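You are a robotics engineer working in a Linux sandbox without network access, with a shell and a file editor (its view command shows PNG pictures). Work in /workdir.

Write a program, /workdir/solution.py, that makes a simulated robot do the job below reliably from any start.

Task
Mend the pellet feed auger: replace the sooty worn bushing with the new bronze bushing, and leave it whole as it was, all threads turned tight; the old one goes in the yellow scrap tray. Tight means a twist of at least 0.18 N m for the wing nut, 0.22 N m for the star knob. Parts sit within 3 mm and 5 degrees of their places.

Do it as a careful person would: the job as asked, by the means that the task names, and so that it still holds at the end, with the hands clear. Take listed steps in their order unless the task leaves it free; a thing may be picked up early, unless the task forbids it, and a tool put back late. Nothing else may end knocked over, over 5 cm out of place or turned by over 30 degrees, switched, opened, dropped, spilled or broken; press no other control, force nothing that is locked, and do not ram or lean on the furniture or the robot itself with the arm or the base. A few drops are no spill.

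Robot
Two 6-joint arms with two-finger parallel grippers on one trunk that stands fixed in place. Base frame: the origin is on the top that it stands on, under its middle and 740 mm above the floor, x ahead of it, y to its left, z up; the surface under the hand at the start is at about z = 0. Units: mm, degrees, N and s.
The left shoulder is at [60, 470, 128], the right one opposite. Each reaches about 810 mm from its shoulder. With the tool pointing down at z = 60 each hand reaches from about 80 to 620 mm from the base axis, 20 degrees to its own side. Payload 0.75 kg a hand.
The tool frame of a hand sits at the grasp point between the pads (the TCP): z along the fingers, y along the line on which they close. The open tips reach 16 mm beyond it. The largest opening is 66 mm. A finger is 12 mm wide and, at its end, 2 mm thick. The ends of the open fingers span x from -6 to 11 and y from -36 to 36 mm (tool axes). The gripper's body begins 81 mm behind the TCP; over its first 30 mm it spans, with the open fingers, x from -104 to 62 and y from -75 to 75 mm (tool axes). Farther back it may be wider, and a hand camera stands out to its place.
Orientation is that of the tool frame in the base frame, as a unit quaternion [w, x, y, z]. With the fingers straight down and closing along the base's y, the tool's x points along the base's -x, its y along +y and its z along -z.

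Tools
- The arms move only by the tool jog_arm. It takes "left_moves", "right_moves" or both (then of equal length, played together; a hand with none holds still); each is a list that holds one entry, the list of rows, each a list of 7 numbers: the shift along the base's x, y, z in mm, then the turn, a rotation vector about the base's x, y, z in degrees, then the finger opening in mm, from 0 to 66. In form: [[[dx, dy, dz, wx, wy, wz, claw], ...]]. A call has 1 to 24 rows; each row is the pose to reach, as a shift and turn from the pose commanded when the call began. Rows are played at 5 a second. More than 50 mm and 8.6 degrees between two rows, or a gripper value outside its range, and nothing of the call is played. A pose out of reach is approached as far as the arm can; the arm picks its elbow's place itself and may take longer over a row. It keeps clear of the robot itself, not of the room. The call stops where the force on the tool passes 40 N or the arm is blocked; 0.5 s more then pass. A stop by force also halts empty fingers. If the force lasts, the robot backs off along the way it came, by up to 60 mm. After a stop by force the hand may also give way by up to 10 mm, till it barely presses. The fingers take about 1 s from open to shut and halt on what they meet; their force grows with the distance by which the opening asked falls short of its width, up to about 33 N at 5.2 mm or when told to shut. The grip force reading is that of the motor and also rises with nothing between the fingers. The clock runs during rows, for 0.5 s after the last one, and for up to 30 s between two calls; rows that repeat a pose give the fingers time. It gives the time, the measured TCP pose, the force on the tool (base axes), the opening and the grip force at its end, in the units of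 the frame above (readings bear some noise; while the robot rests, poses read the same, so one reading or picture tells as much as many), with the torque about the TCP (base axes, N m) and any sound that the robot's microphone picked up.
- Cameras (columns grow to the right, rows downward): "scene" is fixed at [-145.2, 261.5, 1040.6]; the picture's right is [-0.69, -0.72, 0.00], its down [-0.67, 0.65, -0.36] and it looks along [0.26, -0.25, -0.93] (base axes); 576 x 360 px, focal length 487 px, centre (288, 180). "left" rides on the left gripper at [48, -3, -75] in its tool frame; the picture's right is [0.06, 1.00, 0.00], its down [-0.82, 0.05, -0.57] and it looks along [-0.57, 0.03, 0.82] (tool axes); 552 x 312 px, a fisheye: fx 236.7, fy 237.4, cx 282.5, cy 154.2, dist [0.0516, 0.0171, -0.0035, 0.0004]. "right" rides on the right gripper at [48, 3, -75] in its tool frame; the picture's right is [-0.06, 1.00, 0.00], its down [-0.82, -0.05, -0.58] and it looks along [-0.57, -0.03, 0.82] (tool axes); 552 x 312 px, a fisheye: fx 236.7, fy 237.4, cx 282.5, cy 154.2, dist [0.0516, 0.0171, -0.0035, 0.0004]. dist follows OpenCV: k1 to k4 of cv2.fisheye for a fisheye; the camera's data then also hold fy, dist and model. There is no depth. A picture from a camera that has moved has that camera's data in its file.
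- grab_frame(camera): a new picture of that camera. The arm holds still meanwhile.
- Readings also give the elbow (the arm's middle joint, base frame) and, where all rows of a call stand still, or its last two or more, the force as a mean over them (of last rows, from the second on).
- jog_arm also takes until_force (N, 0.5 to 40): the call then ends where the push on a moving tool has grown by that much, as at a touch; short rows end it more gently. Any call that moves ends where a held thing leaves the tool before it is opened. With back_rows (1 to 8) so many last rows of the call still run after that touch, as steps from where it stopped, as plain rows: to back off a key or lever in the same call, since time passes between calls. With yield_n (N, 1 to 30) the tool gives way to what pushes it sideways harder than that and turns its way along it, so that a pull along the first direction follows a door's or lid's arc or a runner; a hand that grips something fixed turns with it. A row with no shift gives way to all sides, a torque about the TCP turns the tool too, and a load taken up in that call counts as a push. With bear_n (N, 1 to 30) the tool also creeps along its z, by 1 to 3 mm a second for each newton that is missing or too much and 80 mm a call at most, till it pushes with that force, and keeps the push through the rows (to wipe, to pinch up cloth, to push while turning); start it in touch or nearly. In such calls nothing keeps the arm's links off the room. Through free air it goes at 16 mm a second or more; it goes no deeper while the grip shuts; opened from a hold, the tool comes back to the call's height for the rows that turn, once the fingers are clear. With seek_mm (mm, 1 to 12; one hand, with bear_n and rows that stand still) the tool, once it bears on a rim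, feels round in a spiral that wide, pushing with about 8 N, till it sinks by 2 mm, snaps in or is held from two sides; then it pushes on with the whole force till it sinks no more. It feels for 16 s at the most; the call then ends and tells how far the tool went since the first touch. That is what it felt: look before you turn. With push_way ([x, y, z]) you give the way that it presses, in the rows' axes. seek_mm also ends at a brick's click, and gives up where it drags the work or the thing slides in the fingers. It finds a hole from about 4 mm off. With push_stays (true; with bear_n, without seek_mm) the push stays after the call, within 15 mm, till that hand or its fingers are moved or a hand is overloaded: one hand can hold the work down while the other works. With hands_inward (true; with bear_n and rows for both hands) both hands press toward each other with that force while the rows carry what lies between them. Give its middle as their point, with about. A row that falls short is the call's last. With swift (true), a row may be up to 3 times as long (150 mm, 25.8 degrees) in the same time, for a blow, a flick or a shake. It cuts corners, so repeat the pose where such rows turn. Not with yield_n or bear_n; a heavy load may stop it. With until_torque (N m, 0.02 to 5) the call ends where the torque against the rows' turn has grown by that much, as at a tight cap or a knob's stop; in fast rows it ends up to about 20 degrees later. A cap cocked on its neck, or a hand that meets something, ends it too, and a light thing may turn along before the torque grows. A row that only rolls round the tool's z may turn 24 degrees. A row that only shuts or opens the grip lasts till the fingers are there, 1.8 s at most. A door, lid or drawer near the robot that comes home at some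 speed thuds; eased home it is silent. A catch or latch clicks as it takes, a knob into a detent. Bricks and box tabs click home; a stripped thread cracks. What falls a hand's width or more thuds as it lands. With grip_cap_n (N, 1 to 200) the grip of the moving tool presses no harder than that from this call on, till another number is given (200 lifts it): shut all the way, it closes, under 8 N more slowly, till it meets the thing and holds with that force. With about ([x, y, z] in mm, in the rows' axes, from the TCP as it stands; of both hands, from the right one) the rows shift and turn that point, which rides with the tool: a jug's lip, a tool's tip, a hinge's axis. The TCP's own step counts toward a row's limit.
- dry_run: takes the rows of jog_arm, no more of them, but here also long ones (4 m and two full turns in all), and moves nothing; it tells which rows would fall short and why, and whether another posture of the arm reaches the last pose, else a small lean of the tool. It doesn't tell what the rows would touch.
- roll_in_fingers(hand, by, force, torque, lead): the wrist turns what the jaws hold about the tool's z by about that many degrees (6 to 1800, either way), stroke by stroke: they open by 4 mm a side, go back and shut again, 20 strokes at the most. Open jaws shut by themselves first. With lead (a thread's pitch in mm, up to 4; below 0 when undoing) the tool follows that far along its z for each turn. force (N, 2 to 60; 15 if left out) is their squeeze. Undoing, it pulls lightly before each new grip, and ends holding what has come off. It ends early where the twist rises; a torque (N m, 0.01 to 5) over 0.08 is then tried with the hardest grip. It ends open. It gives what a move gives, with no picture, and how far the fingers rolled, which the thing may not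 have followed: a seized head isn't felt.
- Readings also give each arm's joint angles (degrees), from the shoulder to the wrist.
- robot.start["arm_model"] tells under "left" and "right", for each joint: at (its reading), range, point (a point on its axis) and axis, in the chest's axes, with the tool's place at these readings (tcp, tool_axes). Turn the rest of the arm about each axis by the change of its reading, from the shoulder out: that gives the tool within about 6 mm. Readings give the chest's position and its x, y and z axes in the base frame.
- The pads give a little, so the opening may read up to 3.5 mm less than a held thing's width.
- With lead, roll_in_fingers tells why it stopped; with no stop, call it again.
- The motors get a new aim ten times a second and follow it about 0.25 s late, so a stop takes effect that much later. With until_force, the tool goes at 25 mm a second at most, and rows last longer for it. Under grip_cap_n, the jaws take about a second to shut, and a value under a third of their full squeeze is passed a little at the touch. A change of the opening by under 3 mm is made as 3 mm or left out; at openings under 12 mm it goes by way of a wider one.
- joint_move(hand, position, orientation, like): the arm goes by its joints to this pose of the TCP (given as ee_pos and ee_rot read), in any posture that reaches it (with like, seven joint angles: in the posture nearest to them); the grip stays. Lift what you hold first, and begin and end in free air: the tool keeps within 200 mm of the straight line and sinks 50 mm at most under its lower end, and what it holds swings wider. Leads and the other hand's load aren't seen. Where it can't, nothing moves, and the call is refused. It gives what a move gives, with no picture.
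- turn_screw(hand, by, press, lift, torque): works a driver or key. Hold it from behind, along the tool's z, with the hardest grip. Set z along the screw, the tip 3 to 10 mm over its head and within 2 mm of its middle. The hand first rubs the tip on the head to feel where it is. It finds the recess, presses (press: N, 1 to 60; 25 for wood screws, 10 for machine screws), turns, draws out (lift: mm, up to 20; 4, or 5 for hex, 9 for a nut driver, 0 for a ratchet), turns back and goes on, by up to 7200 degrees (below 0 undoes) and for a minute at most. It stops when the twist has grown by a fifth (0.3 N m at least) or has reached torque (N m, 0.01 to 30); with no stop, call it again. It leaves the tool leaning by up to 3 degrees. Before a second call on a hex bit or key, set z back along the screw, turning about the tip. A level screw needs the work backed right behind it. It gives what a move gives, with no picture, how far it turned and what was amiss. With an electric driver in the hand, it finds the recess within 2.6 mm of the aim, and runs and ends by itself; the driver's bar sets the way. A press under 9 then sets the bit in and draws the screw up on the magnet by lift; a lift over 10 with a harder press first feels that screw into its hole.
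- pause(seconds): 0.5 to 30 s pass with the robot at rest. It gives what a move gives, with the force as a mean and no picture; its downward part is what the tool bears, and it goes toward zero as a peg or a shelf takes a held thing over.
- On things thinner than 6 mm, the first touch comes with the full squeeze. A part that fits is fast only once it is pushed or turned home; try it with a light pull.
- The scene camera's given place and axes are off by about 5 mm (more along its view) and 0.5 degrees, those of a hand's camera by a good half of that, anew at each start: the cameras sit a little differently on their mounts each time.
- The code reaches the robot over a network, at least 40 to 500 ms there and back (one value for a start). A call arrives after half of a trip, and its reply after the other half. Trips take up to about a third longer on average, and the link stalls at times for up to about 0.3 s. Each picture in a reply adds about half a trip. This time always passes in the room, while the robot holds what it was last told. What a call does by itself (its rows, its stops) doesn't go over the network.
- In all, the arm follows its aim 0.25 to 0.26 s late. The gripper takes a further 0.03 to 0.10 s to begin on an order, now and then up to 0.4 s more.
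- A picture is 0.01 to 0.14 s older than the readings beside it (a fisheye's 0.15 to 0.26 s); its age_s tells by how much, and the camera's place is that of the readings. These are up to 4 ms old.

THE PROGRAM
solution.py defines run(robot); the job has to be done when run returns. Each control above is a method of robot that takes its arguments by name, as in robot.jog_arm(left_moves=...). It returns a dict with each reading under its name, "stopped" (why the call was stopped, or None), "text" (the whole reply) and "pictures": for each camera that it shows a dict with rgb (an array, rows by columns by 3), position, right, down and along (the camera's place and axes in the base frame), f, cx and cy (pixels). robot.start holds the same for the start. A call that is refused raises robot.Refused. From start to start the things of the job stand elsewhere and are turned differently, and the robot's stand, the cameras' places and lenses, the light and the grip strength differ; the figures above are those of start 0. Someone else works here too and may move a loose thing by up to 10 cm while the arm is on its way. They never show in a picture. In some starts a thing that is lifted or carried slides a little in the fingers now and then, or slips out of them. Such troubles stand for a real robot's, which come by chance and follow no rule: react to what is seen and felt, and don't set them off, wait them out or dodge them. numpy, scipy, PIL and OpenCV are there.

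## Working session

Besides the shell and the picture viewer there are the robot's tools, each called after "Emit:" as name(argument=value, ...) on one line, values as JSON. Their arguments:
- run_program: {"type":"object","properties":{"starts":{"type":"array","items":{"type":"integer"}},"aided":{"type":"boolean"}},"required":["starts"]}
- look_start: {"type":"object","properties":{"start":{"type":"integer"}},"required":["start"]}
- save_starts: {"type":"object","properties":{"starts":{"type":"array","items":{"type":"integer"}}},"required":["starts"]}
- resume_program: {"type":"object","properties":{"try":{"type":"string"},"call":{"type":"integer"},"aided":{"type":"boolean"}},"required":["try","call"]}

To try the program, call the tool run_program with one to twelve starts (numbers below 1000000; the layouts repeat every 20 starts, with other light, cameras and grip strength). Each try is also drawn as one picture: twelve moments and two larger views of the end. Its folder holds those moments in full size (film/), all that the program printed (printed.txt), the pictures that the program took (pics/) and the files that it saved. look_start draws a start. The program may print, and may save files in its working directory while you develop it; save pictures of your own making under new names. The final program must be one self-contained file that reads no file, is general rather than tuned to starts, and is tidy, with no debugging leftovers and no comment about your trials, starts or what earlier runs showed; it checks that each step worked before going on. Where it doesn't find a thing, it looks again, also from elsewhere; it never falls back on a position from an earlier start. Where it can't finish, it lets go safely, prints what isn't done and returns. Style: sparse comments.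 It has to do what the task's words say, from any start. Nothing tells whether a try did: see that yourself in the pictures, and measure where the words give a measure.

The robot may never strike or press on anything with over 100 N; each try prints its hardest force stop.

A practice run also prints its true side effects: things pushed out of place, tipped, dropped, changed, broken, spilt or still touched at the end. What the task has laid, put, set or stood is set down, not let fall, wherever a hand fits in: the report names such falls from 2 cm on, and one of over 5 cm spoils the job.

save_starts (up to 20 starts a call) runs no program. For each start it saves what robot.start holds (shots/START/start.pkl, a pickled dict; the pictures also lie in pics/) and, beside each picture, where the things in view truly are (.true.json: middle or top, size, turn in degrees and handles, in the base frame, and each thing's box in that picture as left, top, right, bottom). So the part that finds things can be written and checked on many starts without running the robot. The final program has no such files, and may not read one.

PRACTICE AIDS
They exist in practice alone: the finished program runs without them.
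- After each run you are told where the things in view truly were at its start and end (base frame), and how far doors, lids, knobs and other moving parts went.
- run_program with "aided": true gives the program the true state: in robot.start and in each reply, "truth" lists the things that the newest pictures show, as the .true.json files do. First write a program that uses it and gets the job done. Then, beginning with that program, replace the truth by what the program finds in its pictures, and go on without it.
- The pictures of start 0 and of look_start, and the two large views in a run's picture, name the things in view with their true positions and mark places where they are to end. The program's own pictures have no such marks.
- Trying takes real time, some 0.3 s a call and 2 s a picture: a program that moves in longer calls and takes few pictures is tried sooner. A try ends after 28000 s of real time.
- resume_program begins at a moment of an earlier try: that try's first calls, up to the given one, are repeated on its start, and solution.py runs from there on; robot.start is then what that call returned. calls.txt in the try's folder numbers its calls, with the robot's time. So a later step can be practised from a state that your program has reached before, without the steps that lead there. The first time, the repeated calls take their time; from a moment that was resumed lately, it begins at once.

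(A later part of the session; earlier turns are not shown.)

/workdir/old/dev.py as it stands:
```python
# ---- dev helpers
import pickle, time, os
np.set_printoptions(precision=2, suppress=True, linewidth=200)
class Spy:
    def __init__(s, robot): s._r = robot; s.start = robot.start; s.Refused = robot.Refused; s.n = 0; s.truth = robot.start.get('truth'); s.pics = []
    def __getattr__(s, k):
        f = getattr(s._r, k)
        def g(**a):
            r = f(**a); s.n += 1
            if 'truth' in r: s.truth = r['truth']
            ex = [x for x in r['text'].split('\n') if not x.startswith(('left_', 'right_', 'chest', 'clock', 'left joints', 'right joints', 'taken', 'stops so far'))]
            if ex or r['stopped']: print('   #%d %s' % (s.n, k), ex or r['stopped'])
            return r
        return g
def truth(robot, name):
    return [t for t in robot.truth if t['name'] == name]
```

```bash
cd /workdir && cat src/65_bench.py
```

```text
class Bench:
    """What is known of the things on the table, and the moving about and looking that keeps it true."""

    HOVER = 35.0

    def __init__(self, robot):
        self.robot, self.cal, self.table = robot, Calibration(), Table()
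        self.arms = [Arm(robot, name, self.cal) for name in ("left", "right")]
        shaft = (SHAFT_TOP, 3.0), (SHAFT_THREAD, 2.4)
        self.old = Part("worn bushing", BUSHING, (0, 0, 82), shaft)
        self.new = Part("new bushing", BUSHING, (0, 0, 82), (*shaft, (SHOULDER, 0.5), (94, 0.5)), "bronze", pinned=False)
        self.plate = Part("retainer plate", PLATE, (0, 0, 106), (*shaft, (SHOULDER, 0.8), (STUD_TOP, 0.9), (STUD_THREAD, 1.0)), "red")
        self.nuts = [Part(f"{which} wing nut", NUT, (STUD * i, 0, STUD_THREAD), [(STUD_TOP, 0.7)])
                     for which, i in (("first", 1), ("second", -1))]
        self.gear = Part("drive gear", GEAR, (0, 0, SHOULDER), [(SHAFT_TOP, 0.9), (SHAFT_THREAD, 0.4)])
        self.knob = Part("star knob", KNOB, (0, 0, SHAFT_THREAD), [(SHAFT_TOP, 0.7)])
        self.parts = [self.old, self.new, self.plate, *self.nuts, self.gear, self.knob]
        self.tray, self.scene_shift = None, np.zeros(3)

    @property
    def arm(self):
        """The arm that works on the auger."""
        return self.arms[0]

    def where(self, part):
        return self.cal.auger() @ part.pose if part.pinned else part.pose

    def holder(self, part):
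        return next((arm for arm in self.arms if arm.load is part), None)

    def lying(self, without=None):
        """The parts that are in no hand and whose place is known."""
        return [p for p in self.parts if p is not without and p.pose is not None]

    def things(self, without=None):
        """Points on the auger, the tray and the parts."""
        points = [carry(self.cal.auger(), HOUSING_POINTS), *(carry(self.where(p), p.kind.points) for p in self.lying(without))]
        return np.vstack(points + ([] if self.tray is None else [carry(self.tray, TRAY_POINTS)]))

    def planner(self, arm, without=None):
        return Planner(arm, np.vstack([self.things(without), self.table.obstacles]))

    def hiders(self, arm, without=None):
        """What may hide edges, as (solids, pose)."""
        solids = [(p.kind.bulk, self.where(p)) for p in self.lying(without)]
        return solids + ([(arm.load.kind.bulk, arm.tool @ arm.grasp)] if arm.load else [])

    def check_load(self, arm):
        if arm.load and arm.opening < 2:
            part, arm.load = arm.load, None
            part.lose(arm.tool @ arm.grasp)
            raise Trouble(f"the {part.name} slipped out of the fingers")

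    def go(self, arm, goal, claw=66.0):
        """Takes the hand through free air to a true pose, or to joint angles; a hand that holds something stays shut."""
        claw = None if arm.load else claw
        q = goal if np.ndim(goal) == 1 else arm.reach(goal, spare=0.4)
        for _ in range(0 if q is None else 2):
            if arm.adrift:
                arm.resync()
            for leg in self.planner(arm).route(q, max(arm.opening, claw or 0)):
                reply = arm.travel(leg, claw)
                self.check_load(arm)
                if reply["stopped"]:
                    break
            if np.abs(arm.q - q).max() < 2.5:
                return
        arm.shunned.append(goal if q is None else arm.tool_at(q))
        raise Trouble("the arm finds no way to a pose")

    def home(self, arm):
        if np.abs(arm.q - Arm.HOME).max() > 3:
            self.go(arm, Arm.HOME)

    def use(self, arm):
        """Clears the other arm away, and calibrates this one before its first work."""
        self.home(self.arms[arm is self.arm])
        if not arm.calibrated and not self.calibrate(arm):
            raise Trouble(f"the {arm.name} hand cannot make out the auger")

    def glance(self, arm, target, distance, floor, turn=0.0):
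        """Takes the hand, no lower than floor, to where its camera looks down on the target; tells whether it can."""
        planner, best, out = self.planner(arm), (np.inf, None), target - arm.shoulder
        for lean in (20, 5, 35, -10, -25, -40):
            for aside in (0, 25, -25, 55, -55, 90, -90):
                hand = hand_pose((0, 0, 0), np.degrees(np.arctan2(out[1], out[0])) + arm.side * (turn + aside), lean)
                hand[:3, 3] = target - carry(hand, arm.lens[:3, 3] + rot(-Y * 18) @ Z * distance)
                hand[2, 3] = max(hand[2, 3], floor)
                cost = abs(lean - 15) / 25 + abs(aside) / 60
                if cost < best[0]:
                    best = min(best, (cost + planner.cost(hand, 66.0, 0), hand), key=lambda option: option[0])
        if best[1] is not None:
            self.go(arm, best[1])
        return best[1] is not None

    def see_auger(self, arm, wide=False):
        view, to_auger = arm.look(), inv(self.cal.auger())
        plated = self.plate.pinned and self.plate.pose[2, 3] < self.plate.seat[2, 3] + 3
        shape = HOUSING + [SEATED_PLATE] * int(plated)
        others = [(solids, to_auger @ T) for solids, T in self.hiders(arm, self.plate if plated else None)]
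        if wide and arm.opening > 60:
            arm.fit_fingers(view)
        view.fits = arm.fit_auger(view, shape, others, wide)
        if wide and plated and not view.fits:
            for _, T in self.table.spot(view, *AUGER_MARK)[:1]:
                T = rolled(T, 180 * (T[:3, 0] @ self.cal.auger()[:3, 0] < 0))
                view.fits = arm.fit_auger(view, shape, others, wide, inv(T) @ view.pose)
        return view

    def calibrate(self, arm):
        """Looks at the auger from several sides; tells whether it is there."""
        good = 0
        for n, turn in enumerate((60, 0, -60, 120, 20, -100, 80)):
            if self.glance(arm, self.cal.auger()[:3, 3] + Z * 100, *((215, 225) if good else (250, 255)), turn):
                good += self.see_auger(arm, wide=True).fits
            if good >= 4 or (n >= 2 and not good):
                break
        arm.calibrated = good >= 2
        return arm.calibrated

    def scene(self):
        for arm in self.arms:
            self.home(arm)
        view = View(self.robot.grab_frame(camera="scene")["pictures"]["scene"])
        view.pose = pose(p=self.scene_shift) @ view.read
        return view

    def overview(self, arm):
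        """Pictures of the table from high above."""
        self.home(self.arms[arm is self.arm])
        return [self.see_auger(arm) if arm.calibrated else arm.look()
                for x, y in ((230, -140), (180, 60), (330, 60), (180, 300), (330, 420))
                if self.glance(arm, np.array([x, y * arm.side, 0.0]), 420, 305)]

    def sweeps(self, near, views=None):
        """Ever wider looks for something, each a list of views."""
        if views:
            yield views
        arm = next((arm for arm in self.arms if arm.load), self.arm)
        if near is not None:
            self.use(arm)
            for turn in (0, 80):
                yield [arm.look()] if self.glance(arm, near * (1, 1, 0), 330, 200, turn) else []
        yield [self.scene(), *self.overview(arm)]
        self.use(self.arms[arm is self.arm])
        yield self.overview(self.arms[arm is self.arm])

    def find_auger(self, views):
        """Tries the likeliest places of the auger until a hand's camera bears one out."""
        found = [(score, T, view) for view in views for score, T in self.table.spot(view, *AUGER_MARK)]
        for _, T, view in sorted(found, key=lambda place: -place[0])[:2]:
            self.cal.suppose(T)
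            self.table.assume_full(T[:3, 3])
            self.arms.sort(key=lambda arm: norm(arm.shoulder - T[:3, 3]))
            self.home(self.arms[1])
            if self.calibrate(self.arm):
                self.scene_shift += (self.cal.auger()[:3, 3] - T[:3, 3]) * (view.k is None)
                return True
        self.table = Table()
        return False

    def find_tray(self, views=None):
        for views in self.sweeps(None if views else self.tray[:3, 3], views):
            found = [(score + 0.1 * (view.k is not None), T) for view in views
                     for score, T in self.table.spot(view, *TRAY_MARK) if score > 0.25]
            if found:
                self.tray = max(found, key=lambda place: place[0])[1]
                return
        raise Trouble("the yellow tray is not to be found")

    def survey(self):
        scene = self.scene()
        if not (self.arm.calibrated or self.find_auger([scene]) or any(self.find_auger(self.overview(arm)) for arm in list(self.arms))):
            raise Trouble("the auger is not to be found")
        scene.pose = pose(p=self.scene_shift) @ scene.read
        views = [scene, *self.overview(self.arm)]
        self.find_tray(views)
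        self.table.chart(views, self.cal.auger()[:3, 3], self.things())
        self.search(self.new, views)

    def match(self, view, part, guesses, spread, camera=None, others=()):
        """Fits the part's edges from each guess; gives the best pose and its share of edges met."""
        fits = [fit_part(view, part.kind.edges, guess, np.diag(np.square(spread)), (7, 5, 4, 3, 2, 2), others, camera) for guess in guesses]
        return max(fits, key=lambda fit: fit[1])

    def see_part(self, arm, part, guesses=None, view=None):
        """Corrects the part's pose from a close look; tells whether it is there."""
        view = view or (self.see_auger(arm) if part.pinned else arm.look())
        turns = {NUT: range(-75, 91, 15), KNOB: range(-24, 25, 12), GEAR: (-5, 0, 5)}.get(part.kind, (0,))
        guesses = [rolled(T, turn) for T in guesses or [self.where(part)] for turn in (turns if tilt_of(T) < 45 else (0,))]
        spread = [0.7, 0.7, 2, 0.3, 0.3, 6] if part.pinned else [2, 2, 1.5, 0.3, 0.3, 6]
        if not part.pinned:
            guesses += [slide_into_place(view, part.kind.edges, T, 24) for T in guesses]
        T, share = self.match(view, part, guesses, spread, others=[(HOUSING, self.cal.auger()), *self.hiders(arm, part)])
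        if share < 0.55:
            return False
        if part.pinned:
            local = inv(self.cal.auger()) @ T
            part.pose = upright((*part.seat[:2, 3], local[2, 3]), yaw_of(local))
        else:
            rest = part.kind.rests[round(tilt_of(T) / 90)]
            part.pose = pose(rot(Z * yaw_of(T @ inv(rest))) @ rest[:3, :3], T[:3, 3])
        return True

    def see_load(self, arm, view=None):
        """Finds how the part sits in the fingers, also where it has slid or swung in them."""
        view, part = view or arm.look(), arm.load
        self.check_load(arm)
        spread = [1.5, 0.3, 1.5, 0.7, 2, 5 if part.kind is NUT else 2]
        guesses = [rolled(arm.grasp, turn) for turn in ((0, -22, 22) if part.kind is NUT else (0,))]
        T, share = self.match(view, part, guesses, spread, arm.mount())
        if share < 0.7:
            pads = pose(p=Z * PADS)
            guesses = [pads @ pose(rot(Y * tip), (x, 0, z)) @ inv(pads) @ guess for guess in guesses
                       for x in (-4, 0, 4) for z in (0, 4) for tip in (-9, 0, 9)]
            T, share = max((T, share + 0.1), self.match(view, part, guesses, spread, arm.mount()), key=lambda fit: fit[1])
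        if share > 0.6:
            arm.grasp = T
        return view

    def blobs(self, part, views):
        points = np.vstack([self.things(part), self.table.obstacles])
        return self.table.blobs(views, points, part.colour, part.kind.high[:2] if part.kind is PLATE else [part.kind.high[0]] * 2)

    def inspect(self, part, blob):
        """Looks closely at something on the table; tells whether it is the part."""
        for arm, distance in ((arm, distance) for arm in self.arms for distance in (150, 210) if not arm.load):
            if norm(blob[:3, 3] - arm.shoulder) > 760:
                continue
            self.use(arm)
            if self.glance(arm, blob[:3, 3] + Z * 10, distance, 80):
                view = arm.look()
                near = [T for T in self.blobs(part, [view]) if norm(T[:3, 3] - blob[:3, 3]) < 40]
                guesses = [rolled(T, yaw) @ rest for T in near[:1] for i, rest in enumerate(part.kind.rests)
                           for yaw in (range(0, 360, 15) if i == 1 else (0,))]
                return bool(guesses) and self.see_part(arm, part, guesses, view)
        return False

    def on_pin(self, part):
        """Looks whether a part that was let go over its pin has come to rest on it."""
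        seat = self.cal.auger() @ part.seat
        if part.last_seen is None or norm((part.last_seen - seat[:3, 3])[:2]) > 15:
            return False
        self.use(self.arm)
        if not self.glance(self.arm, seat[:3, 3] + Z * 20, 160, SHAFT_TOP + 55, 45):
            return False
        part.pinned, part.pose = True, part.seat
        heights = (part.kind.travel,) if part.kind.pitch else (0, *(gate - seat[2, 3] for gate, _ in part.gates[1:]))
        if not self.see_part(self.arm, part, [raised(seat, height) for height in heights]):
            part.pinned, part.pose = False, None
        return part.pinned

    def search(self, part, views=None):
        """Finds a part whose place is not known."""
        if part.pose is not None or self.holder(part) or self.on_pin(part):
            return
        for views in self.sweeps(part.last_seen, views):
            if views and any(self.inspect(part, blob) for blob in self.blobs(part, views)[:3]):
                return
        raise Trouble(f"the {part.name} is not to be found")
```

```bash
cd /workdir && cat src/70_job.py src/80_run.py
```

```text
class Pin:
    """Where a pin may be, beside its supposed place, judged by where a part has passed or caught on it."""

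    GRID = np.mgrid[-6:6.1:0.3, -6:6.1:0.3].transpose(1, 2, 0)

    def __init__(self):
        self.chance = (1 + (self.GRID ** 2).sum(2) / 6) ** -2.5

    def note(self, offset, play, passed):
        within = 1 / (1 + (np.linalg.norm(self.GRID - offset, axis=2) / (play + (0.8 if passed else 0.4))) ** 6)
        self.chance *= 0.03 + within if passed else 1 - 0.9 * within

    def likeliest(self):
        return self.GRID.reshape(-1, 2)[cv2.GaussianBlur(self.chance, (0, 0), 2).argmax()]


class Job(Bench):
    """The steps of the repair. Each goes on from however the things then are, so it can be tried again."""

    TIGHT = 0.55  # read at the wrist, whose own friction is in it

    def steps(self):
        stack = [self.plate, *self.nuts, self.gear, self.knob]
        return [("find the auger, the tray and the new bushing", self.survey, ()),
                *((f"take off the {part.name}", self.take_off, (part,)) for part in stack[::-1]),
                ("put the worn bushing in the tray", self.scrap, ()),
                *((f"fit the {part.name}", self.fit, (part,)) for part in (self.new, *stack)),
                ("clear the hands", self.withdraw, ())]

    def spots(self, part, rest=0, near=None):
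        """Free places on the table, as (cost, pose, rise), the best first."""
        room = self.table.room(self.things(part))
        near = self.cal.auger()[:3, 3] + (30, 190 * self.arm.side, 0) if near is None else near
        half = part.kind.high[1] if part.kind is PLATE else part.kind.high[0]
        places, tall = [], self.table.obstacles[self.table.obstacles[:, 2] > 160, :2]
        for p in self.table.cells(20):
            if room(p) > half + 25 and norm(p - near) < 450:
                cost = norm(p - near) / 120 + (130 - np.linalg.norm(tall - p[:2], axis=1).min(initial=130)) / 30
                for yaw in range(0, 360, 30):
                    T = upright(p, yaw)
                    free = min(map(room, carry(T, [(-50, 0, 0), (0, 0, 0), (50, 0, 0)]))) if part.kind is PLATE else room(p)
                    if free > half + 25:
                        places.append((cost + max(0, half + 50 - free) / 12, T @ part.kind.rests[rest], self.HOVER))
        return sorted(places, key=lambda place: place[0])[:2000]

    def seats(self, part):
        seat, rise = self.cal.auger() @ part.seat, part.top + 12 - part.seat[2, 3]
        turns = (0, 180) if part.kind is PLATE else range(0, 360, 15)
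        return [(3 * (part.kind in (GEAR, PLATE) and turn > 0), rolled(seat, turn), max(self.HOVER, rise)) for turn in turns]

    def in_tray(self):
        places = [(norm((x, y)) / 60, self.tray @ upright((x, y, TRAY_FLOOR), yaw), self.HOVER + 10)
                  for x in (-28, -14, 0, 14, 28) for y in (-13, 0, 13) for yaw in range(0, 360, 15)]
        return sorted(places, key=lambda place: place[0])

    def rise(self, part):
        """How far a part must rise to be clear of its pin or of the things around it."""
        return max(self.HOVER, part.top + 10 - part.pose[2, 3]) if part.pinned else self.HOVER

    def hold(self, arm, part, places):
        return self.planner(arm, part).hold(part.kind, self.where(part), self.rise(part), places)

    def close_on(self, arm, part):
        """Shuts the fingers on the part; tells whether they have it."""
        arm.grip(0)
        return abs(arm.opening - part.kind.width) < 5

    def pick(self, arm, part, places):
        """Grips the part so that it can go to one of the places, and lifts it clear."""
        self.use(arm)
        kind = part.kind
        for _ in range(3):
            source, hold, rise = self.where(part), self.hold(arm, part, places), self.rise(part)
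            if hold is None:
                raise Trouble(f"no way to grip the {part.name}")
            self.go(arm, raised(source @ hold, rise), kind.open)
            if rise > self.HOVER + 5:
                arm.move(raised(source @ hold, self.HOVER))
            if not self.see_part(arm, part) and not part.pinned:
                part.lose(source)
                raise Trouble(f"the {part.name} is not where it was")
            moved = gap(self.where(part), source)
            if kind.period == 15 and not part.rest():
                hold = rolled(np.eye(4), -moved[5]) @ hold
            elif abs(moved[5]) > 12:
                continue
            break
        goal = self.where(part) @ hold
        if norm(moved[:2]) > 2.5:
            arm.move(raised(goal, self.HOVER - 8))
        arm.approach(goal)
        if not self.close_on(arm, part):
            if not part.pinned:
                part.lose(source)
            raise Trouble(f"the fingers missed the {part.name}")
        self.lift(arm, part)

    def lift(self, arm, part):
        grasp, rise = inv(arm.tool) @ self.where(part), self.rise(part)
        grasp[1, 3] = -(grasp[:3, 2] * part.kind.pinch)[1]
        arm.load, arm.grasp = part, grasp
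        part.pose, part.pinned = None, False
        arm.move(raised(arm.tool, rise), 8)
        self.check_load(arm)
        self.see_load(arm)

    def set_down(self, arm, places, check=None):
        """Stands the held part on the best of the places; check may object on seeing the view from just above it."""
        part = arm.load
        _, place = self.planner(arm).placing(part.kind, arm.grasp, places)
        if place is None:
            raise Trouble(f"no place for the {part.name}")
        self.go(arm, raised(place @ inv(arm.grasp), places[0][2]))
        view = self.see_load(arm)
        if check:
            check(view, place)
        goal = place @ inv(arm.grasp)
        arm.move(raised(goal, 7), 8)
        for depth in (2, 4.5, 7, 9.5):
            self.check_load(arm)
            if arm.adrift:
                break
            arm.move(raised(goal, -depth), 3)
            if arm.tool[2, 3] - goal[2, 3] + depth > 1.5:
                break
        self.check_load(arm)
        off = gap(arm.tool @ arm.grasp, place)
        if off[2] > 8:
            self.table.bare &= np.linalg.norm(self.table.grid - place[:3, 3], axis=2) > 40
            raise Trouble(f"something is in the way of the {part.name}")
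        arm.load, part.pose = None, nudge(place, off * (1, 1, 0, 0, 0, 1))
        self.let_go(arm)
        if not self.see_part(arm, part):
            part.lose(place)
            raise Trouble(f"the {part.name} does not stand where it was put")

    def let_go(self, arm):
        arm.grip(min(66, arm.opening + 14))
        arm.move(raised(arm.tool, self.HOVER), 10)

    def relay(self, part, places, arms):
        """An arm and spots to which it can take the part as it lies, so that one of the arms gets it to the places."""
        spots = self.spots(part, part.rest(), np.array([230.0, 0, 0]))
        for second in arms:
            planner, tried, good = self.planner(second, part), [], []
            for _, T, rise in spots:
                if len(good) < 4 and len(tried) < 25 and all(norm(T[:3, 3] - p) > 45 for p in tried):
                    tried.append(T[:3, 3])
                    here = [spot for spot in spots if norm(spot[1][:3, 3] - T[:3, 3]) < 2.5 * part.kind.pinch * part.rest() + 1]
                    if part.kind.period == 15 and not part.rest():
                        good += [here] * (planner.hold(part.kind, T, rise, places) is not None)
                    else:
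                        here = [spot for spot in here[:12] if planner.hold(part.kind, spot[1], rise, places) is not None]
                        good += [here] * bool(here)
            good = sum(good, [])
            for first in self.arms:
                if self.hold(first, part, good) is not None:
                    return first, good
        raise Trouble(f"no hand can bring the {part.name} to its place")

    def fetch(self, part, places, arms):
        """Gets the part into one of these arms' hands so that it can go to one of the places; rights it on the way."""
        arm = self.holder(part)
        if arm in arms and self.planner(arm).placing(part.kind, arm.grasp, places)[1] is not None:
            return arm
        if arm:
            self.put_aside(arm)
        self.search(part)
        if part.pinned and part.kind.pitch:
            self.unscrew(self.arm, part, places)
            return self.arm
        for _ in range(6):
            rest = part.rest()
            goals, hands = (self.spots(part, rest - 1, part.pose[:3, 3]), self.arms) if rest else (places, arms)
            arm = next((arm for arm in hands if self.hold(arm, part, goals) is not None), None)
            if arm is None:
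                arm, goals = self.relay(part, goals, hands)
            self.pick(arm, part, goals)
            if goals is places:
                return arm
            self.set_down(arm, goals)
        raise Trouble(f"the {part.name} cannot be set upright")

    def put_aside(self, arm):
        """Sets the held part down in whichever way it can rest."""
        part = arm.load
        near = None if arm is self.arm else arm.tool[:3, 3] * (1, 1, 0)
        for rest in range(len(part.kind.rests)):
            spots = self.spots(part, rest, near)
            if self.planner(arm).placing(part.kind, arm.grasp, spots)[1] is not None:
                break
        self.set_down(arm, spots)

    def regrip(self, arm, part, end, start, stop):
        """Opens, rolls from start to stop (degrees from the pose end) and shuts again."""
        n = max(1, int(np.ceil(abs(stop - start) / 23)))
        goals = [raised(rolled(end, start + (stop - start) * t), hump(lean_of(end), t)) for t in np.arange(n + 1) / n]
        arm.follow(goals, STROKE_OPEN, learn=0.4)
        arm.settle(goals[-1], 1.5, 1.2, tries=4)
        if not self.close_on(arm, part):
            raise Trouble(f"the fingers lost the {part.name}")

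    def stroke(self, arm, end, start, stop, rise, step, aside=np.eye(4), **options):
        """Rolls the shut hand, which is aside of the pose end, from start to stop while it rises; gives how far it got."""
        n, before = max(1, int(np.ceil(abs(stop - start) / step))), arm.q[5]
        goals = [raised(rolled(end, start + (stop - start) * t), rise * t) @ aside for t in np.arange(1, n + 1) / n]
        reply = arm.follow(goals, eager=0, **options)
        return abs(arm.q[5] - before), reply["stopped"]

    def comes_off(self, arm):
        """Pulls lightly at the gripped part."""
        before = arm.tool
        for pull in (5, 8):
            arm.move(raised(before, pull), 3)
            if arm.tool[2, 3] - before[2, 3] > pull / 2 + 1:
                return True
            if arm.tool[2, 3] - before[2, 3] < 1.2:
                break
        arm.move(before, 4, eager=0)
        return False

    def unscrew(self, arm, part, places):
        """Undoes a nut or knob and lifts it off."""
        self.use(arm)
        kind, height = part.kind, max(0, part.pose[2, 3] - part.seat[2, 3])
        hold = self.planner(arm, part).hold(kind, self.cal.auger() @ part.seat, self.HOVER, places, strokes=True)
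        if hold is None:
            raise Trouble(f"no way to turn the {part.name}")

        def end():
            return raised(self.cal.auger() @ part.seat @ hold, min(height, kind.travel))

        def first_roll():
            return 183 - (183 - yaw_of(hold) + yaw_of(part.pose)) % kind.period

        self.go(arm, raised(rolled(end(), first_roll()), self.HOVER), kind.open)
        if not self.see_part(arm, part) and not self.see_part(arm, part):
            part.lose(end())
            raise Trouble(f"the {part.name} is not to be seen")
        if abs(part.pose[2, 3] - part.seat[2, 3] - height) > 2.5:
            height = max(0, part.pose[2, 3] - part.seat[2, 3])
        start = first_roll()
        goal = raised(rolled(end(), start), lean_of(hold) / 10 * abs(np.sin(np.radians(start))))
        self.go(arm, raised(goal, self.HOVER - 5), kind.open)
        arm.approach(goal)
        if not self.close_on(arm, part):
            raise Trouble(f"the fingers missed the {part.name}")
        for _ in range(24):
            gain = kind.pitch * start / 360
            _, stopped = self.stroke(arm, end(), start, 0, min(gain, max(0, kind.travel - height)), 20)
            height += gain
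            part.pose = upright(part.seat[:3, 3] + Z * min(height, kind.travel), yaw_of(hold))
            if height > kind.travel - 0.8 * kind.pitch and self.comes_off(arm):
                part.pose = rolled(inv(self.cal.auger()) @ arm.tool @ inv(hold), yaw_of(hold))
                return self.lift(arm, part)
            if stopped:
                raise Trouble(f"the {part.name} does not turn")
            start = 180
            self.regrip(arm, part, end(), 0, start)
        raise Trouble(f"the {part.name} does not come off")

    def insert(self, arm, part):
        """Lowers the held part onto its pin, trying again nearby where it catches; gives the hand's pose there."""
        kind = part.kind
        _, seat = self.planner(arm).placing(kind, arm.grasp, self.seats(part))
        if seat is None:
            raise Trouble(f"no way to bring the {part.name} to its seat")
        yaw, bottom = yaw_of(inv(self.cal.auger()) @ seat), part.seat[2, 3] + kind.travel

        def hand(z, offset=(0, 0), twist=0.0):
            return self.cal.auger() @ upright((*(part.seat[:2, 3] + offset), z), yaw + twist) @ inv(arm.grasp)

        def foot():
            self.check_load(arm)
            return (inv(self.cal.auger()) @ arm.tool @ arm.grasp)[:3, 3] - (*part.seat[:2, 3], 0)

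        self.go(arm, hand(part.top + 12))
        self.see_load(arm, self.see_auger(arm))
        pin, twist, drift = Pin(), 0.0, np.zeros(2)
        for gate, play in part.gates:
            for n in range(12):
                offset = pin.likeliest()
                if n and kind is PLATE and gate <= STUD_TOP:
                    twist = (0, 1.2, -1.2, 0, 2.4, -2.4)[n % 6]
                if n or gate == part.top or play < 1:
                    arm.move(hand(gate + 4, offset, twist), 5)
                    arm.settle(hand(gate + 4, offset, twist), 0.5, 2.0, tries=1 + (gate == part.top))
                    self.check_load(arm)
                arm.move(hand(gate - 5.5, offset - drift, twist), 2.5)
                passed = foot()[2] < gate - 2.8
                pin.note(foot()[:2], play, passed)
                if passed:
                    break
                drift = np.clip(drift + 0.7 * (foot()[:2] - offset), -2.5, 2.5)
                arm.move(raised(arm.tool, 5), 5)
                before = arm.grasp
                if n % 2:
                    self.see_load(arm)
                if norm(gap(arm.grasp, before)[:3]) > 1.2:
                    pin = Pin()
            else:
                raise Trouble(f"the {part.name} does not go on")
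        offset = pin.likeliest()
        arm.move(hand(bottom - 2, offset, twist), 3)
        if foot()[2] > bottom + 3:
            raise Trouble(f"the {part.name} does not go down")
        arm.load, part.pinned, part.pose = None, True, upright((*part.seat[:2, 3], bottom), yaw)
        return hand(bottom, offset, twist)

    def screw_on(self, arm, part, top):
        """Turns a nut or knob from the thread's start until it is tight."""
        kind, turned, start = part.kind, 0.0, 0.0
        turns = kind.travel / kind.pitch
        aside = pose(p=Z * PADS - carry(arm.grasp, Z * (kind.pinch + lean_of(top) / 15)))
        for _ in range(20):
            end = raised(top @ inv(aside), -min(kind.travel, kind.pitch * turned / 360) - 0.5)
            if turned:
                self.regrip(arm, part, end, start, 0)
            start, stopped = self.stroke(arm, end, 0, 180, -kind.pitch / 2, 8 if turned > (turns - 1.2) * 360 else 20,
                                         np.eye(4) if turned else aside, until_torque=0.15)
            for _ in range(12 if stopped else 0):
                if start > 178 or arm.twist >= self.TIGHT:
                    break
                before = arm.q[5]
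                arm.send([np.r_[0, 0, 0, arm.tool[:3, 2] * 6]])
                start += abs(arm.q[5] - before)
            turned += start
            part.pose = upright(part.seat[:3, 3] + Z * max(0, kind.travel - kind.pitch * turned / 360), yaw_of(part.pose) - start)
            if arm.twist >= self.TIGHT:
                break
        if arm.twist < self.TIGHT or turned < (turns - 1.5) * 360:
            raise Trouble(f"the {part.name} does not run down its thread")

    def take_off(self, part):
        self.search(part)
        if part.pinned:
            (self.unscrew if part.kind.pitch else self.pick)(self.arm, part, self.spots(part))
        if self.arm.load:
            self.put_aside(self.arm)

    def inside_tray(self, T, margin):
        return (np.abs(inv(self.tray) @ T)[:3, 3] < (60 - margin, 45 - margin, 35)).all()

    def check_tray(self, view, place):
        found = [T for score, T in self.table.spot(view, *TRAY_MARK) if score > 0.08]
        if found:
            self.tray = found[0]
        else:
            self.find_tray()
        if not found or not self.inside_tray(place, 22):
            raise Trouble("the tray is not where it was")

    def scrap(self):
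        self.search(self.old)
        if self.old.pose is None or not self.inside_tray(self.where(self.old), 2):
            self.set_down(self.fetch(self.old, self.in_tray(), self.arms), self.in_tray(), self.check_tray)

    def fit(self, part):
        arm = self.fetch(part, self.seats(part), [self.arm])
        top = self.insert(arm, part)
        if part.kind.pitch:
            self.screw_on(arm, part, top)
        self.let_go(arm)
        if self.see_part(arm, part) and part.pose[2, 3] > part.seat[2, 3] + 3:
            raise Trouble(f"the {part.name} stands above its seat")
        self.back_off()

    def back_off(self):
        """Lets go of what is fast, and takes each hand straight up out of the work."""
        for arm in self.arms:
            if not arm.load and arm.claw < 1:
                arm.grip(min(66, arm.opening + 14))
            planner = self.planner(arm)
            for _ in range(6):
                up = arm.reach(raised(arm.tool, 20), spare=0.4)
                if up is None or planner.room_at(arm.q, arm.opening) > 10:
                    break
                arm.move(raised(arm.tool, 20), 10)
                self.check_load(arm)

    def withdraw(self):
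        for arm in self.arms:
            if arm.load:
                self.put_aside(arm)
            self.home(arm)

    def attempt(self, step, arguments=(), tries=8):
        """Runs a step, and again after each mishap; gives the last mishap if it never gets through."""
        trouble = None
        for arm in self.arms:
            arm.shunned = []
        for _ in range(tries):
            try:
                if trouble:
                    self.back_off()
                step(*arguments)
                return None
            except (Trouble, self.robot.Refused) as mishap:
                trouble = mishap
                print(f"Mishap: {mishap}.")
        return trouble


def run(robot):
    job = Job(robot)
    steps = job.steps()
    for i, (_, step, arguments) in enumerate(steps):
        trouble = job.attempt(step, arguments)
        if trouble:
            job.attempt(job.back_off, tries=2)
            job.attempt(job.withdraw, tries=3)
            print(f"Giving up, as {trouble}. Not done:", "; ".join(what for what, _, _ in steps[i:]) + ".")
            return
    print("The auger is mended and the worn bushing is in the tray.")
```

```bash
cd /workdir && cat dev.py lib.py tr.sh ed.py; cat /tmp/b.py; ls; ls runs 2>/dev/null | tail -20
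```

```text
# ---- dev helpers
import pickle, time, os, io, traceback
np.set_printoptions(precision=1, suppress=True, linewidth=200)
_print = print
def print(*a, **k):
    if not str(a[0]).startswith('Mishap'): _print(*a, **k)
class Spy:
    def __init__(s, robot, n=0): s._r = robot; s.start = robot.start; s.Refused = robot.Refused; s.n = n; s.truth = {}; s.clock=robot.start['clock']; s.note(robot.start); s.last=robot.start
    def note(s, r):
        for t in r.get('truth') or []:
            s.truth[t['name'] + ('' if 'nut' not in t['name'] else str([u for u in r['truth'] if 'nut' in u['name']].index(t)))] = t
        if r.get('truth') is not None: s.fresh = r['truth']
    def __getattr__(s, k):
        f = getattr(s._r, k)
        def g(**a):
            r = f(**a); s.n += 1; s.note(r); s.clock = r.get('clock', s.clock)
            if 'left_force' in r: s.last = r
            ex = [x for x in r['text'].split('\n') if not x.startswith(('left_', 'right_', 'chest', 'clock', 'left joints', 'right joints', 'taken', 'stops so far', 'hardest press'))]
            if k != 'dry_run' and (ex or r['stopped']): say('!', k, str(ex or r['stopped'])[:170].replace('the commanded pose is now the measured one', ''))
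            return r
        return g
LOG, MOVES, D = [], [], {}
TRACE = open('trace.txt', 'w')
def say(*a, loud=False):
    r = D['robot']; line = '%d %.0fs ' % (r.n, r.clock) + ' '.join(('%.2f' % x if isinstance(x, float) else str(x)) for x in a)
    print(line, file=TRACE, flush=True)
    if loud: print(line)
def ps(T): return '%s y%.0f t%.0f' % (T[:3, 3], yaw_of(T), min(tilt_of(T), 180 - tilt_of(T)))
def true_of(part):
    key = part.name.split()[-1]; key = {'worn bushing': 'sooty', 'new bushing': 'bronze'}.get(part.name, key)
    return [(t['centre'], t['yaw'], t['tilt']) for t in getattr(D['robot'], 'fresh', []) if key in t['name'] and 'centre' in t]
def hook(cls, name, after, before=None):
    f = getattr(cls, name)
    def g(self, *a, **k):
        pre = before(self, *a, **k) if before else None
        r = f(self, *a, **k); after(self, r, pre, *a, **k); return r
    setattr(cls, name, g)
def logscene(job, v, pre):
    v.idx = len(LOG); LOG.append(dict(tag='scene', rgb=v.rgb, f=v.f, c=v.c, k=v.k, pose=v.pose, tool=None, truth=getattr(job.robot, 'fresh', None)))
hook(Job, 'scene', logscene)
hook(Job, 'find_auger', lambda s, r, pre, views: say('auger', r, s.cal.x[:3], s.arm.errors()[:6], s.scene_shift))
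def logpic(arm, v, pre):
    v.entry = dict(tag='%d' % arm.robot.n, rgb=v.rgb, f=v.f, c=v.c, k=v.k, pose=v.pose, tool=v.tool, op=arm.opening, truth=getattr(arm.robot, 'fresh', None), auger=arm.cal.auger(), load=arm.load and arm.load.name, grasp=arm.grasp, arm=arm.name)
    v.idx = len(LOG); LOG.append(v.entry)
hook(Arm, 'look', logpic)
def repose(arm, r, pre, v):
    if hasattr(v, 'entry'): v.entry.update(pose=v.pose, tool=v.tool, auger=arm.cal.auger())
hook(Arm, 'place', repose)
hook(Arm, 'fit_auger', lambda s, r, pre, v, *a, **k: say('  pic', v.idx, 'auger', r, float(v.share), v.count, 'corr', gap(v.tool, pre), 'at', ps(v.tool)), lambda s, v, *a, **k: v.tool)
hook(Arm, 'fit_fingers', lambda s, r, pre, v: r or say('  pic', v.idx, 'FINGERS FAILED'))
def played(s, r, pre, targets, *a, **k):
    MOVES.append((s.name, pre, targets[-1], s.q, s.lag, s.learned, k.get("learn"), s.load and s.load.name))
    say('    mv', ps(s.tool), 'err', gap(s.tool, s.tool_at(targets[-1])), 'op', s.opening, 'F', np.array(r[s.name + '_force']), 'tw', float(s.twist))
hook(Arm, 'play', played, lambda s, *a, **k: s.q)
hook(Job, 'match', lambda s, r, pre, v, part, guess, *a, **k: say('  pic', v.idx, 'held' if len(a) > 1 else 'part', part.name, ps(r[0]), 'moved', gap(r[0], guess[len(guess) // 2 * (len(a) < 2)]), 'n', len(guess), 'share', float(r[1]), true_of(part)))
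hook(Job, 'blobs', lambda s, r, pre, part, views: say('  blobs', part.name, [v.idx for v in views], *[T[:2, 3] for T in r]))
hook(Job, 'find_tray', lambda s, r, pre, *a: say('  tray', ps(s.tray)))
hook(Job, 'close_on', lambda s, r, pre, arm, part: say('  shut', part.name, arm.opening))
hook(Arm, 'send', lambda s, r, pre, rows, *a, **k: len(rows) == 1 and abs(rows[0][5]) > 3 and say('    twist', float(s.twist), float(s.lag[5])))
hook(Pin, 'note', lambda s, r, pre, o, play, passed: say('  gate', 'passed' if passed else 'MISS', o, play, 'next', s.likeliest()))
class Pk(pickle.Pickler):
    def persistent_id(s, o):
        if o is D['robot']: return 'ROBOT'
        if isinstance(o, (type, Kind)):
            for k, v in globals().items():
                if v is o: return k
class Unpk(pickle.Unpickler):
    def persistent_load(s, k): return D['robot'] if k == 'ROBOT' else globals()[k]
CFG = {}
exec(open('/workdir/cfg.py').read())
def run(robot):
    first = 0
    if CFG.get('resume'):
        path, first = CFG['resume']; D['robot'] = Spy(robot)
        job, n = Unpk(open('/workdir/runs/%s/ck_%d.pkl' % (path, first), 'rb')).load(); D['robot'].n = n
        for a in job.arms:
            q = a.q; a.take(robot.start) if a.name + '_ee_pos' in robot.start else None; a.lag = a.lag + q - a.q
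    else:
        D['robot'] = Spy(robot); job = Job(D['robot'])
    t0 = time.time()
    try:
        for i, (what, step, arguments) in enumerate(job.steps()):
            if i < first: continue
            if i > CFG.get('last', 99): break
            Pk(open('ck_%d.pkl' % i, 'wb')).dump((job, D['robot'].n)); say('STEP', i, what, loud=CFG.get('loud', False))
            def traced(*a):
                try: step(*a)
                except (Trouble, robot.Refused) as e:
                    key = (D['robot'].n, str(e)); say('MISHAP', i, e, loud=key != D.get('said')); D['said'] = key
                    Pk(open('mis_%d.pkl' % D['robot'].n, 'wb')).dump((job, D['robot'].n)); raise
            if job.attempt(traced, arguments, CFG.get('tries', 8)): raise Trouble('gave up')
        say('DONE', loud=True)
    except Exception as e:
        say('FAILED', i, what, repr(e), loud=True); traceback.print_exc(file=TRACE)
        if not isinstance(e, Trouble): print(traceback.format_exc()[-700:])
    finally:
        try:
            v = View(D['robot'].grab_frame(camera='scene')['pictures']['scene']); LOG.append(dict(tag='end', rgb=v.rgb, f=v.f, c=v.c, k=v.k, pose=v.pose, tool=None, truth=getattr(D['robot'], 'fresh', None)))
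        except Exception: pass
        pickle.dump(LOG, open('log.pkl', 'wb')); pickle.dump(MOVES, open('moves.pkl', 'wb')); print('real %.0f s, cpu %.0f s' % (time.time() - t0, time.process_time())); TRACE.flush()
import glob,pickle,json,sys
exec(''.join(open(f).read() for f in sorted(glob.glob('/workdir/src/*.py'))))
from mont import mont
np.set_printoptions(precision=2, suppress=True, linewidth=200)
def logview(e):
    v=View.__new__(View);v.rgb=e['rgb'];v.height,v.width=v.rgb.shape[:2];v.f=e['f'];v.c=e['c'];v.k=e['k'];v.pose=v.read=e['pose'];v.tool=e['tool'];v.opening=e['op']
    v.lab=cv2.GaussianBlur(cv2.cvtColor(v.rgb.astype(np.float32)/255,cv2.COLOR_RGB2LAB),(0,0),0.6);v.mask_fingers(inv(v.tool)@v.pose,v.opening);return v
def load(run): return pickle.load(open(glob.glob(f'/workdir/runs/{run}*/log.pkl')[0],'rb'))
def ortho(v,T,half,px=400):
    g=(np.arange(px)+.5)/px*2*half-half;P=np.stack([*np.meshgrid(g,-g),np.zeros((px,px))],-1)
    return v.sample(v.pixels(carry(T,P)),v.rgb)[:,:,::-1].copy()
def plot(series,w=600,h=220,title=''):
    im=np.full((h,w,3),255,np.uint8);xs=np.concatenate([s[0] for s in series]);ys=np.concatenate([s[1] for s in series])
    x0,x1,y0,y1=xs.min(),xs.max()+1e-9,ys.min(),ys.max()+1e-9
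    f=lambda x,y:(int(45+(x-x0)/(x1-x0)*(w-55)),int(h-18-(y-y0)/(y1-y0)*(h-28)))
    for y in np.linspace(y0,y1,5): cv2.line(im,f(x0,y),f(x1,y),(220,220,220));cv2.putText(im,'%.2f'%y,(0,f(x0,y)[1]+4),0,.38,(0,0,0))
    for x in np.linspace(x0,x1,5): cv2.line(im,f(x,y0),f(x,y1),(220,220,220));cv2.putText(im,'%.1f'%x,(f(x,y0)[0]-18,h-4),0,.38,(0,0,0))
    for s,c in zip(series,[(200,0,0),(0,0,255),(0,160,0),(160,0,160),(0,160,160)]):
        p=[f(x,y) for x,y in zip(s[0],s[1])]
        for a in p: cv2.circle(im,a,2,c,-1)
        if len(s)>2: cv2.polylines(im,[np.array(p)],False,c)
    cv2.putText(im,title,(50,20),0,.5,(0,0,0));return im
def scenes():
    out=[]
    for f in sorted(glob.glob('/workdir/runs/*/scene.pkl')):
        pic,th,qs,start=pickle.load(open(f,'rb'));out.append((f.split('/')[-2].split('start')[1],pic,th,qs,start))
    return out
def allscenes():
    out=[(n,View(p),th) for n,p,th,qs,st in scenes()]
    for n in range(20):
        st=pickle.load(open(f'/workdir/shots/{n}/start.pkl','rb'));th={}
        for f in glob.glob(f'/workdir/shots/{n}/pics/*.true.json'):
            j=json.load(open(f))
            for t in (j if isinstance(j,list) else j.get('things',j)): th[t['name']]=t
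        out.append((str(n),View(st['pictures']['scene']),th))
    return out
def anyview(e):
    if e['tool'] is not None: return logview(e)
    v=View.__new__(View);v.rgb=e['rgb'];v.height,v.width=v.rgb.shape[:2];v.f=e['f'];v.c=e['c'];v.k=e['k'];v.pose=v.read=e['pose']
    v.lab=cv2.GaussianBlur(cv2.cvtColor(v.rgb.astype(np.float32)/255,cv2.COLOR_RGB2LAB),(0,0),0.6);v.masked=np.zeros((v.height,v.width),bool);return v
class FakeRobot:
    class Refused(Exception): pass
class _Unpk(pickle.Unpickler):
    def persistent_load(s, k): return FakeRobot() if k == 'ROBOT' else globals()[k]
    def find_class(s, m, n): return globals()[n] if n in globals() and 'numpy' not in m else super().find_class(m, n)
def ck(run, name):
    return _Unpk(open(glob.glob(f'/workdir/runs/{run}*/{name}.pkl')[0], 'rb')).load()[0]
def overlay(v, shape, T, camera=None, zoom=3, box=None, colour=(0,255,0)):
    cam = inv(T) @ (v.pose if camera is None else camera)
    P,_=seen_edges(v,shape,cam,(),1.5);uv=v.pixels(P,cam)
    c=np.median(uv,0).astype(int);r=box or int(np.abs(uv-c).max()+15)
    im=cv2.copyMakeBorder(v.rgb[:,:,::-1],r+300,r+300,r+300,r+300,0)[c[1]+300:c[1]+300+2*r,c[0]+300:c[0]+300+2*r]
    z=zoom if box else 330/(2*r)
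    im=cv2.resize(im,(int(round(2*r*z)),)*2,interpolation=cv2.INTER_CUBIC)
    for p in (uv-c+r+.5)*z: cv2.circle(im,(int(p[0]),int(p[1])),1,colour,-1)
    return im
def showmap(job, marks=(), name='/tmp/m.png'):
    im=np.zeros((680,1200,3),np.uint8)
    b=cv2.resize(job.table.bare.astype(np.uint8)*90,(1200,680),interpolation=0);im[:]=b[...,None]
    for p in job.table.obstacles: cv2.circle(im,(int(p[1]+600),int(p[0]+40)),2,(0,int(p[2]*.9),255),-1)
    for p in job.things()[::3]: cv2.circle(im,(int(p[1]+600),int(p[0]+40)),1,(255,100,0),-1)
    for p in marks: cv2.circle(im,(int(p[1]+600),int(p[0]+40)),4,(0,255,0),1)
    im=cv2.resize(im[::-1,::-1],None,fx=.75,fy=.75,interpolation=cv2.INTER_AREA)
    cv2.imwrite(name,im);return im
def pics(run, camera):
    out=[]
    for f in sorted(glob.glob(f'/workdir/runs/{run}*/pics/*_{camera}.json')):
        j=json.load(open(f));j['rgb']=cv2.imread(f[:-4]+'png')[:,:,::-1].copy();j['file']=f.split('/')[-1];out.append(j)
    return out
#!/bin/bash
# tr.sh run [pattern]: short trace
f=$(ls -d /workdir/runs/$1*/trace.txt | head -1)
grep -v -e '    mv' -e 'shut .* nut 12' -e 'shut star knob 29' -e 'auger True 0.[89]' -e 'auger True 1' -e ' twist ' $f | sed 's/  */ /g; s/\[ /[/g; s/ \]/]/g; s/\.0\([],]\)/\1/g' | cut -c1-${2:-170}
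def sub(f, a, b):
    p='/workdir/'+('src/' if f[0].isdigit() else '')+f
    s=open(p).read(); assert s.count(a)>=1,(f,a); open(p,'w').write(s.replace(a,b))
def between(f, a, b, new):
    p='/workdir/'+('src/' if f[0].isdigit() else '')+f
    s=open(p).read(); i=s.index(a); j=s.index(b,i+1) if b else len(s); open(p,'w').write(s[:i]+new+s[j:])
exec(open('/workdir/lib.py').read())
run=sys.argv[1];job=ck(run,'ck_0');L=load(run);end=ck(run,'ck_1');name=end.arm.name
arm=[a for a in job.arms if a.name==name][0];P=[p for p in pics(run,name) if not p['file'].startswith('000')]
job.cal.suppose(end.cal.auger()@upright(inv(end.cal.auger())[:3,:3]@-end.scene_shift))
job.arms.sort(key=lambda a:a is not arm)
ims=[]
def st(t): e=arm.errors();print('  ',t,job.cal.x[:3],'q',e[:6],'m',e[6:12],'b',e[12:15])
for n,p in enumerate(P[:int(sys.argv[2])]):
    v=View(p);v.opening=L[n+1]['op'];T=v.read@inv(arm.lens);q=arm.reach(T,spare=5);v.q=arm.chain.solve(T,q);arm.q=v.q;arm.opening=v.opening
    m=gap(arm.tool,arm.last_look);job.cal.age(name,norm(m[:3])+norm(m[3:]));arm.last_look=arm.tool;arm.place(v)
    arm.look=lambda:v
    f=arm.fit_fingers
    def ff(v): r=f(v);st('fingers %d'%r);return r
    arm.fit_fingers=ff
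    job.see_auger(arm,wide=True);st('auger %d %.2f'%(v.fits,v.share));del arm.fit_fingers
    im=cv2.resize(v.rgb[:,:,::-1],None,fx=2,fy=2)
    for side in (-1,1):
        for a,b,t in FINGER_EDGES:
            a,b=((np.array(x)+Y*v.opening/2)*(1,side,1) for x in (a,b))
            for u in v.pixels(a+t[:,None]*(b-a),arm.mount()): cv2.circle(im,(int(2*u[0]+1),int(2*u[1]+1)),1,(0,255,0),-1)
    ims.append(im[150:,250:900])
cv2.imwrite('/tmp/m.png',np.vstack([np.hstack(ims[:2]),np.hstack(ims[2:4])]))
__pycache__
build.sh
cfg.py
collect.py
dev.py
ed.py
fric.py
fric2.py
kin.py
lib.py
mont.py
old
pics
plansim.py
runs
shapefit.py
shots
show.py
slides.py
solution.py
src
start0
stub.py
t_blob.py
t_find.py
t_map.py
t_plain.py
tr.sh
vis.py
021_start27
021_start28
021_start29
021_start30
021_start31
022_start20
022_start21
022_start22
022_start27
022_start30
022_start32
022_start34
022_start36
023_start40
024_start40
025_start41
025_start50
026_start54
026_start56
026_start61
```

```bash
cd /workdir && python3 /tmp/b.py 026_start61 4 2>&1 | tail -12
```

```text
   fingers 1 [ 108.59 -109.45   88.86] q [0. 0. 0. 0. 0. 0.] m [0.57 2.51 5.43 0.02 0.02 1.59] b [0. 0. 0.]
   auger 1 0.99 [ 104.98 -108.91   90.48] q [-0.04 -1.16 -0.79  2.68  1.87  0.28] m [0.58 2.5  5.39 0.01 0.02 1.59] b [ 0.02 -0.    1.11]
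   fingers 1 [ 104.6  -107.89   90.46] q [-0.04 -1.18 -0.81  2.85  1.63  0.15] m [0.47 3.16 5.58 0.33 0.05 1.81] b [ 0.02 -0.01  1.11]
   auger 1 0.97 [ 104.52 -108.58   91.15] q [ 0.11 -1.18 -0.5   2.62  1.61 -0.51] m [0.46 3.11 5.52 0.3  0.07 1.79] b [ 0.02 -0.    2.39]
   fingers 1 [ 104.37 -108.13   91.24] q [ 0.11 -1.19 -0.5   2.7   1.5  -0.67] m [0.4  3.43 5.56 0.47 0.09 1.89] b [ 0.02 -0.01  2.41]
   auger 1 0.93 [ 101.88 -106.84   88.15] q [ 0.13 -1.44  0.05  2.86  0.72  2.41] m [0.38 2.93 5.12 0.19 0.42 1.74] b [ 0.03 -0.01  2.91]
   fingers 1 [ 101.9  -107.01   88.27] q [ 0.13 -1.44  0.09  2.85  0.72  2.26] m [0.29 2.96 5.07 0.22 0.4  1.76] b [ 0.03 -0.01  3.01]
   auger 1 0.66 [ 101.53 -107.87   88.35] q [ 0.3  -1.59  0.22  2.87  0.83  2.34] m [0.32 2.99 5.   0.33 0.44 1.8 ] b [ 0.03 -0.01  2.83]
```

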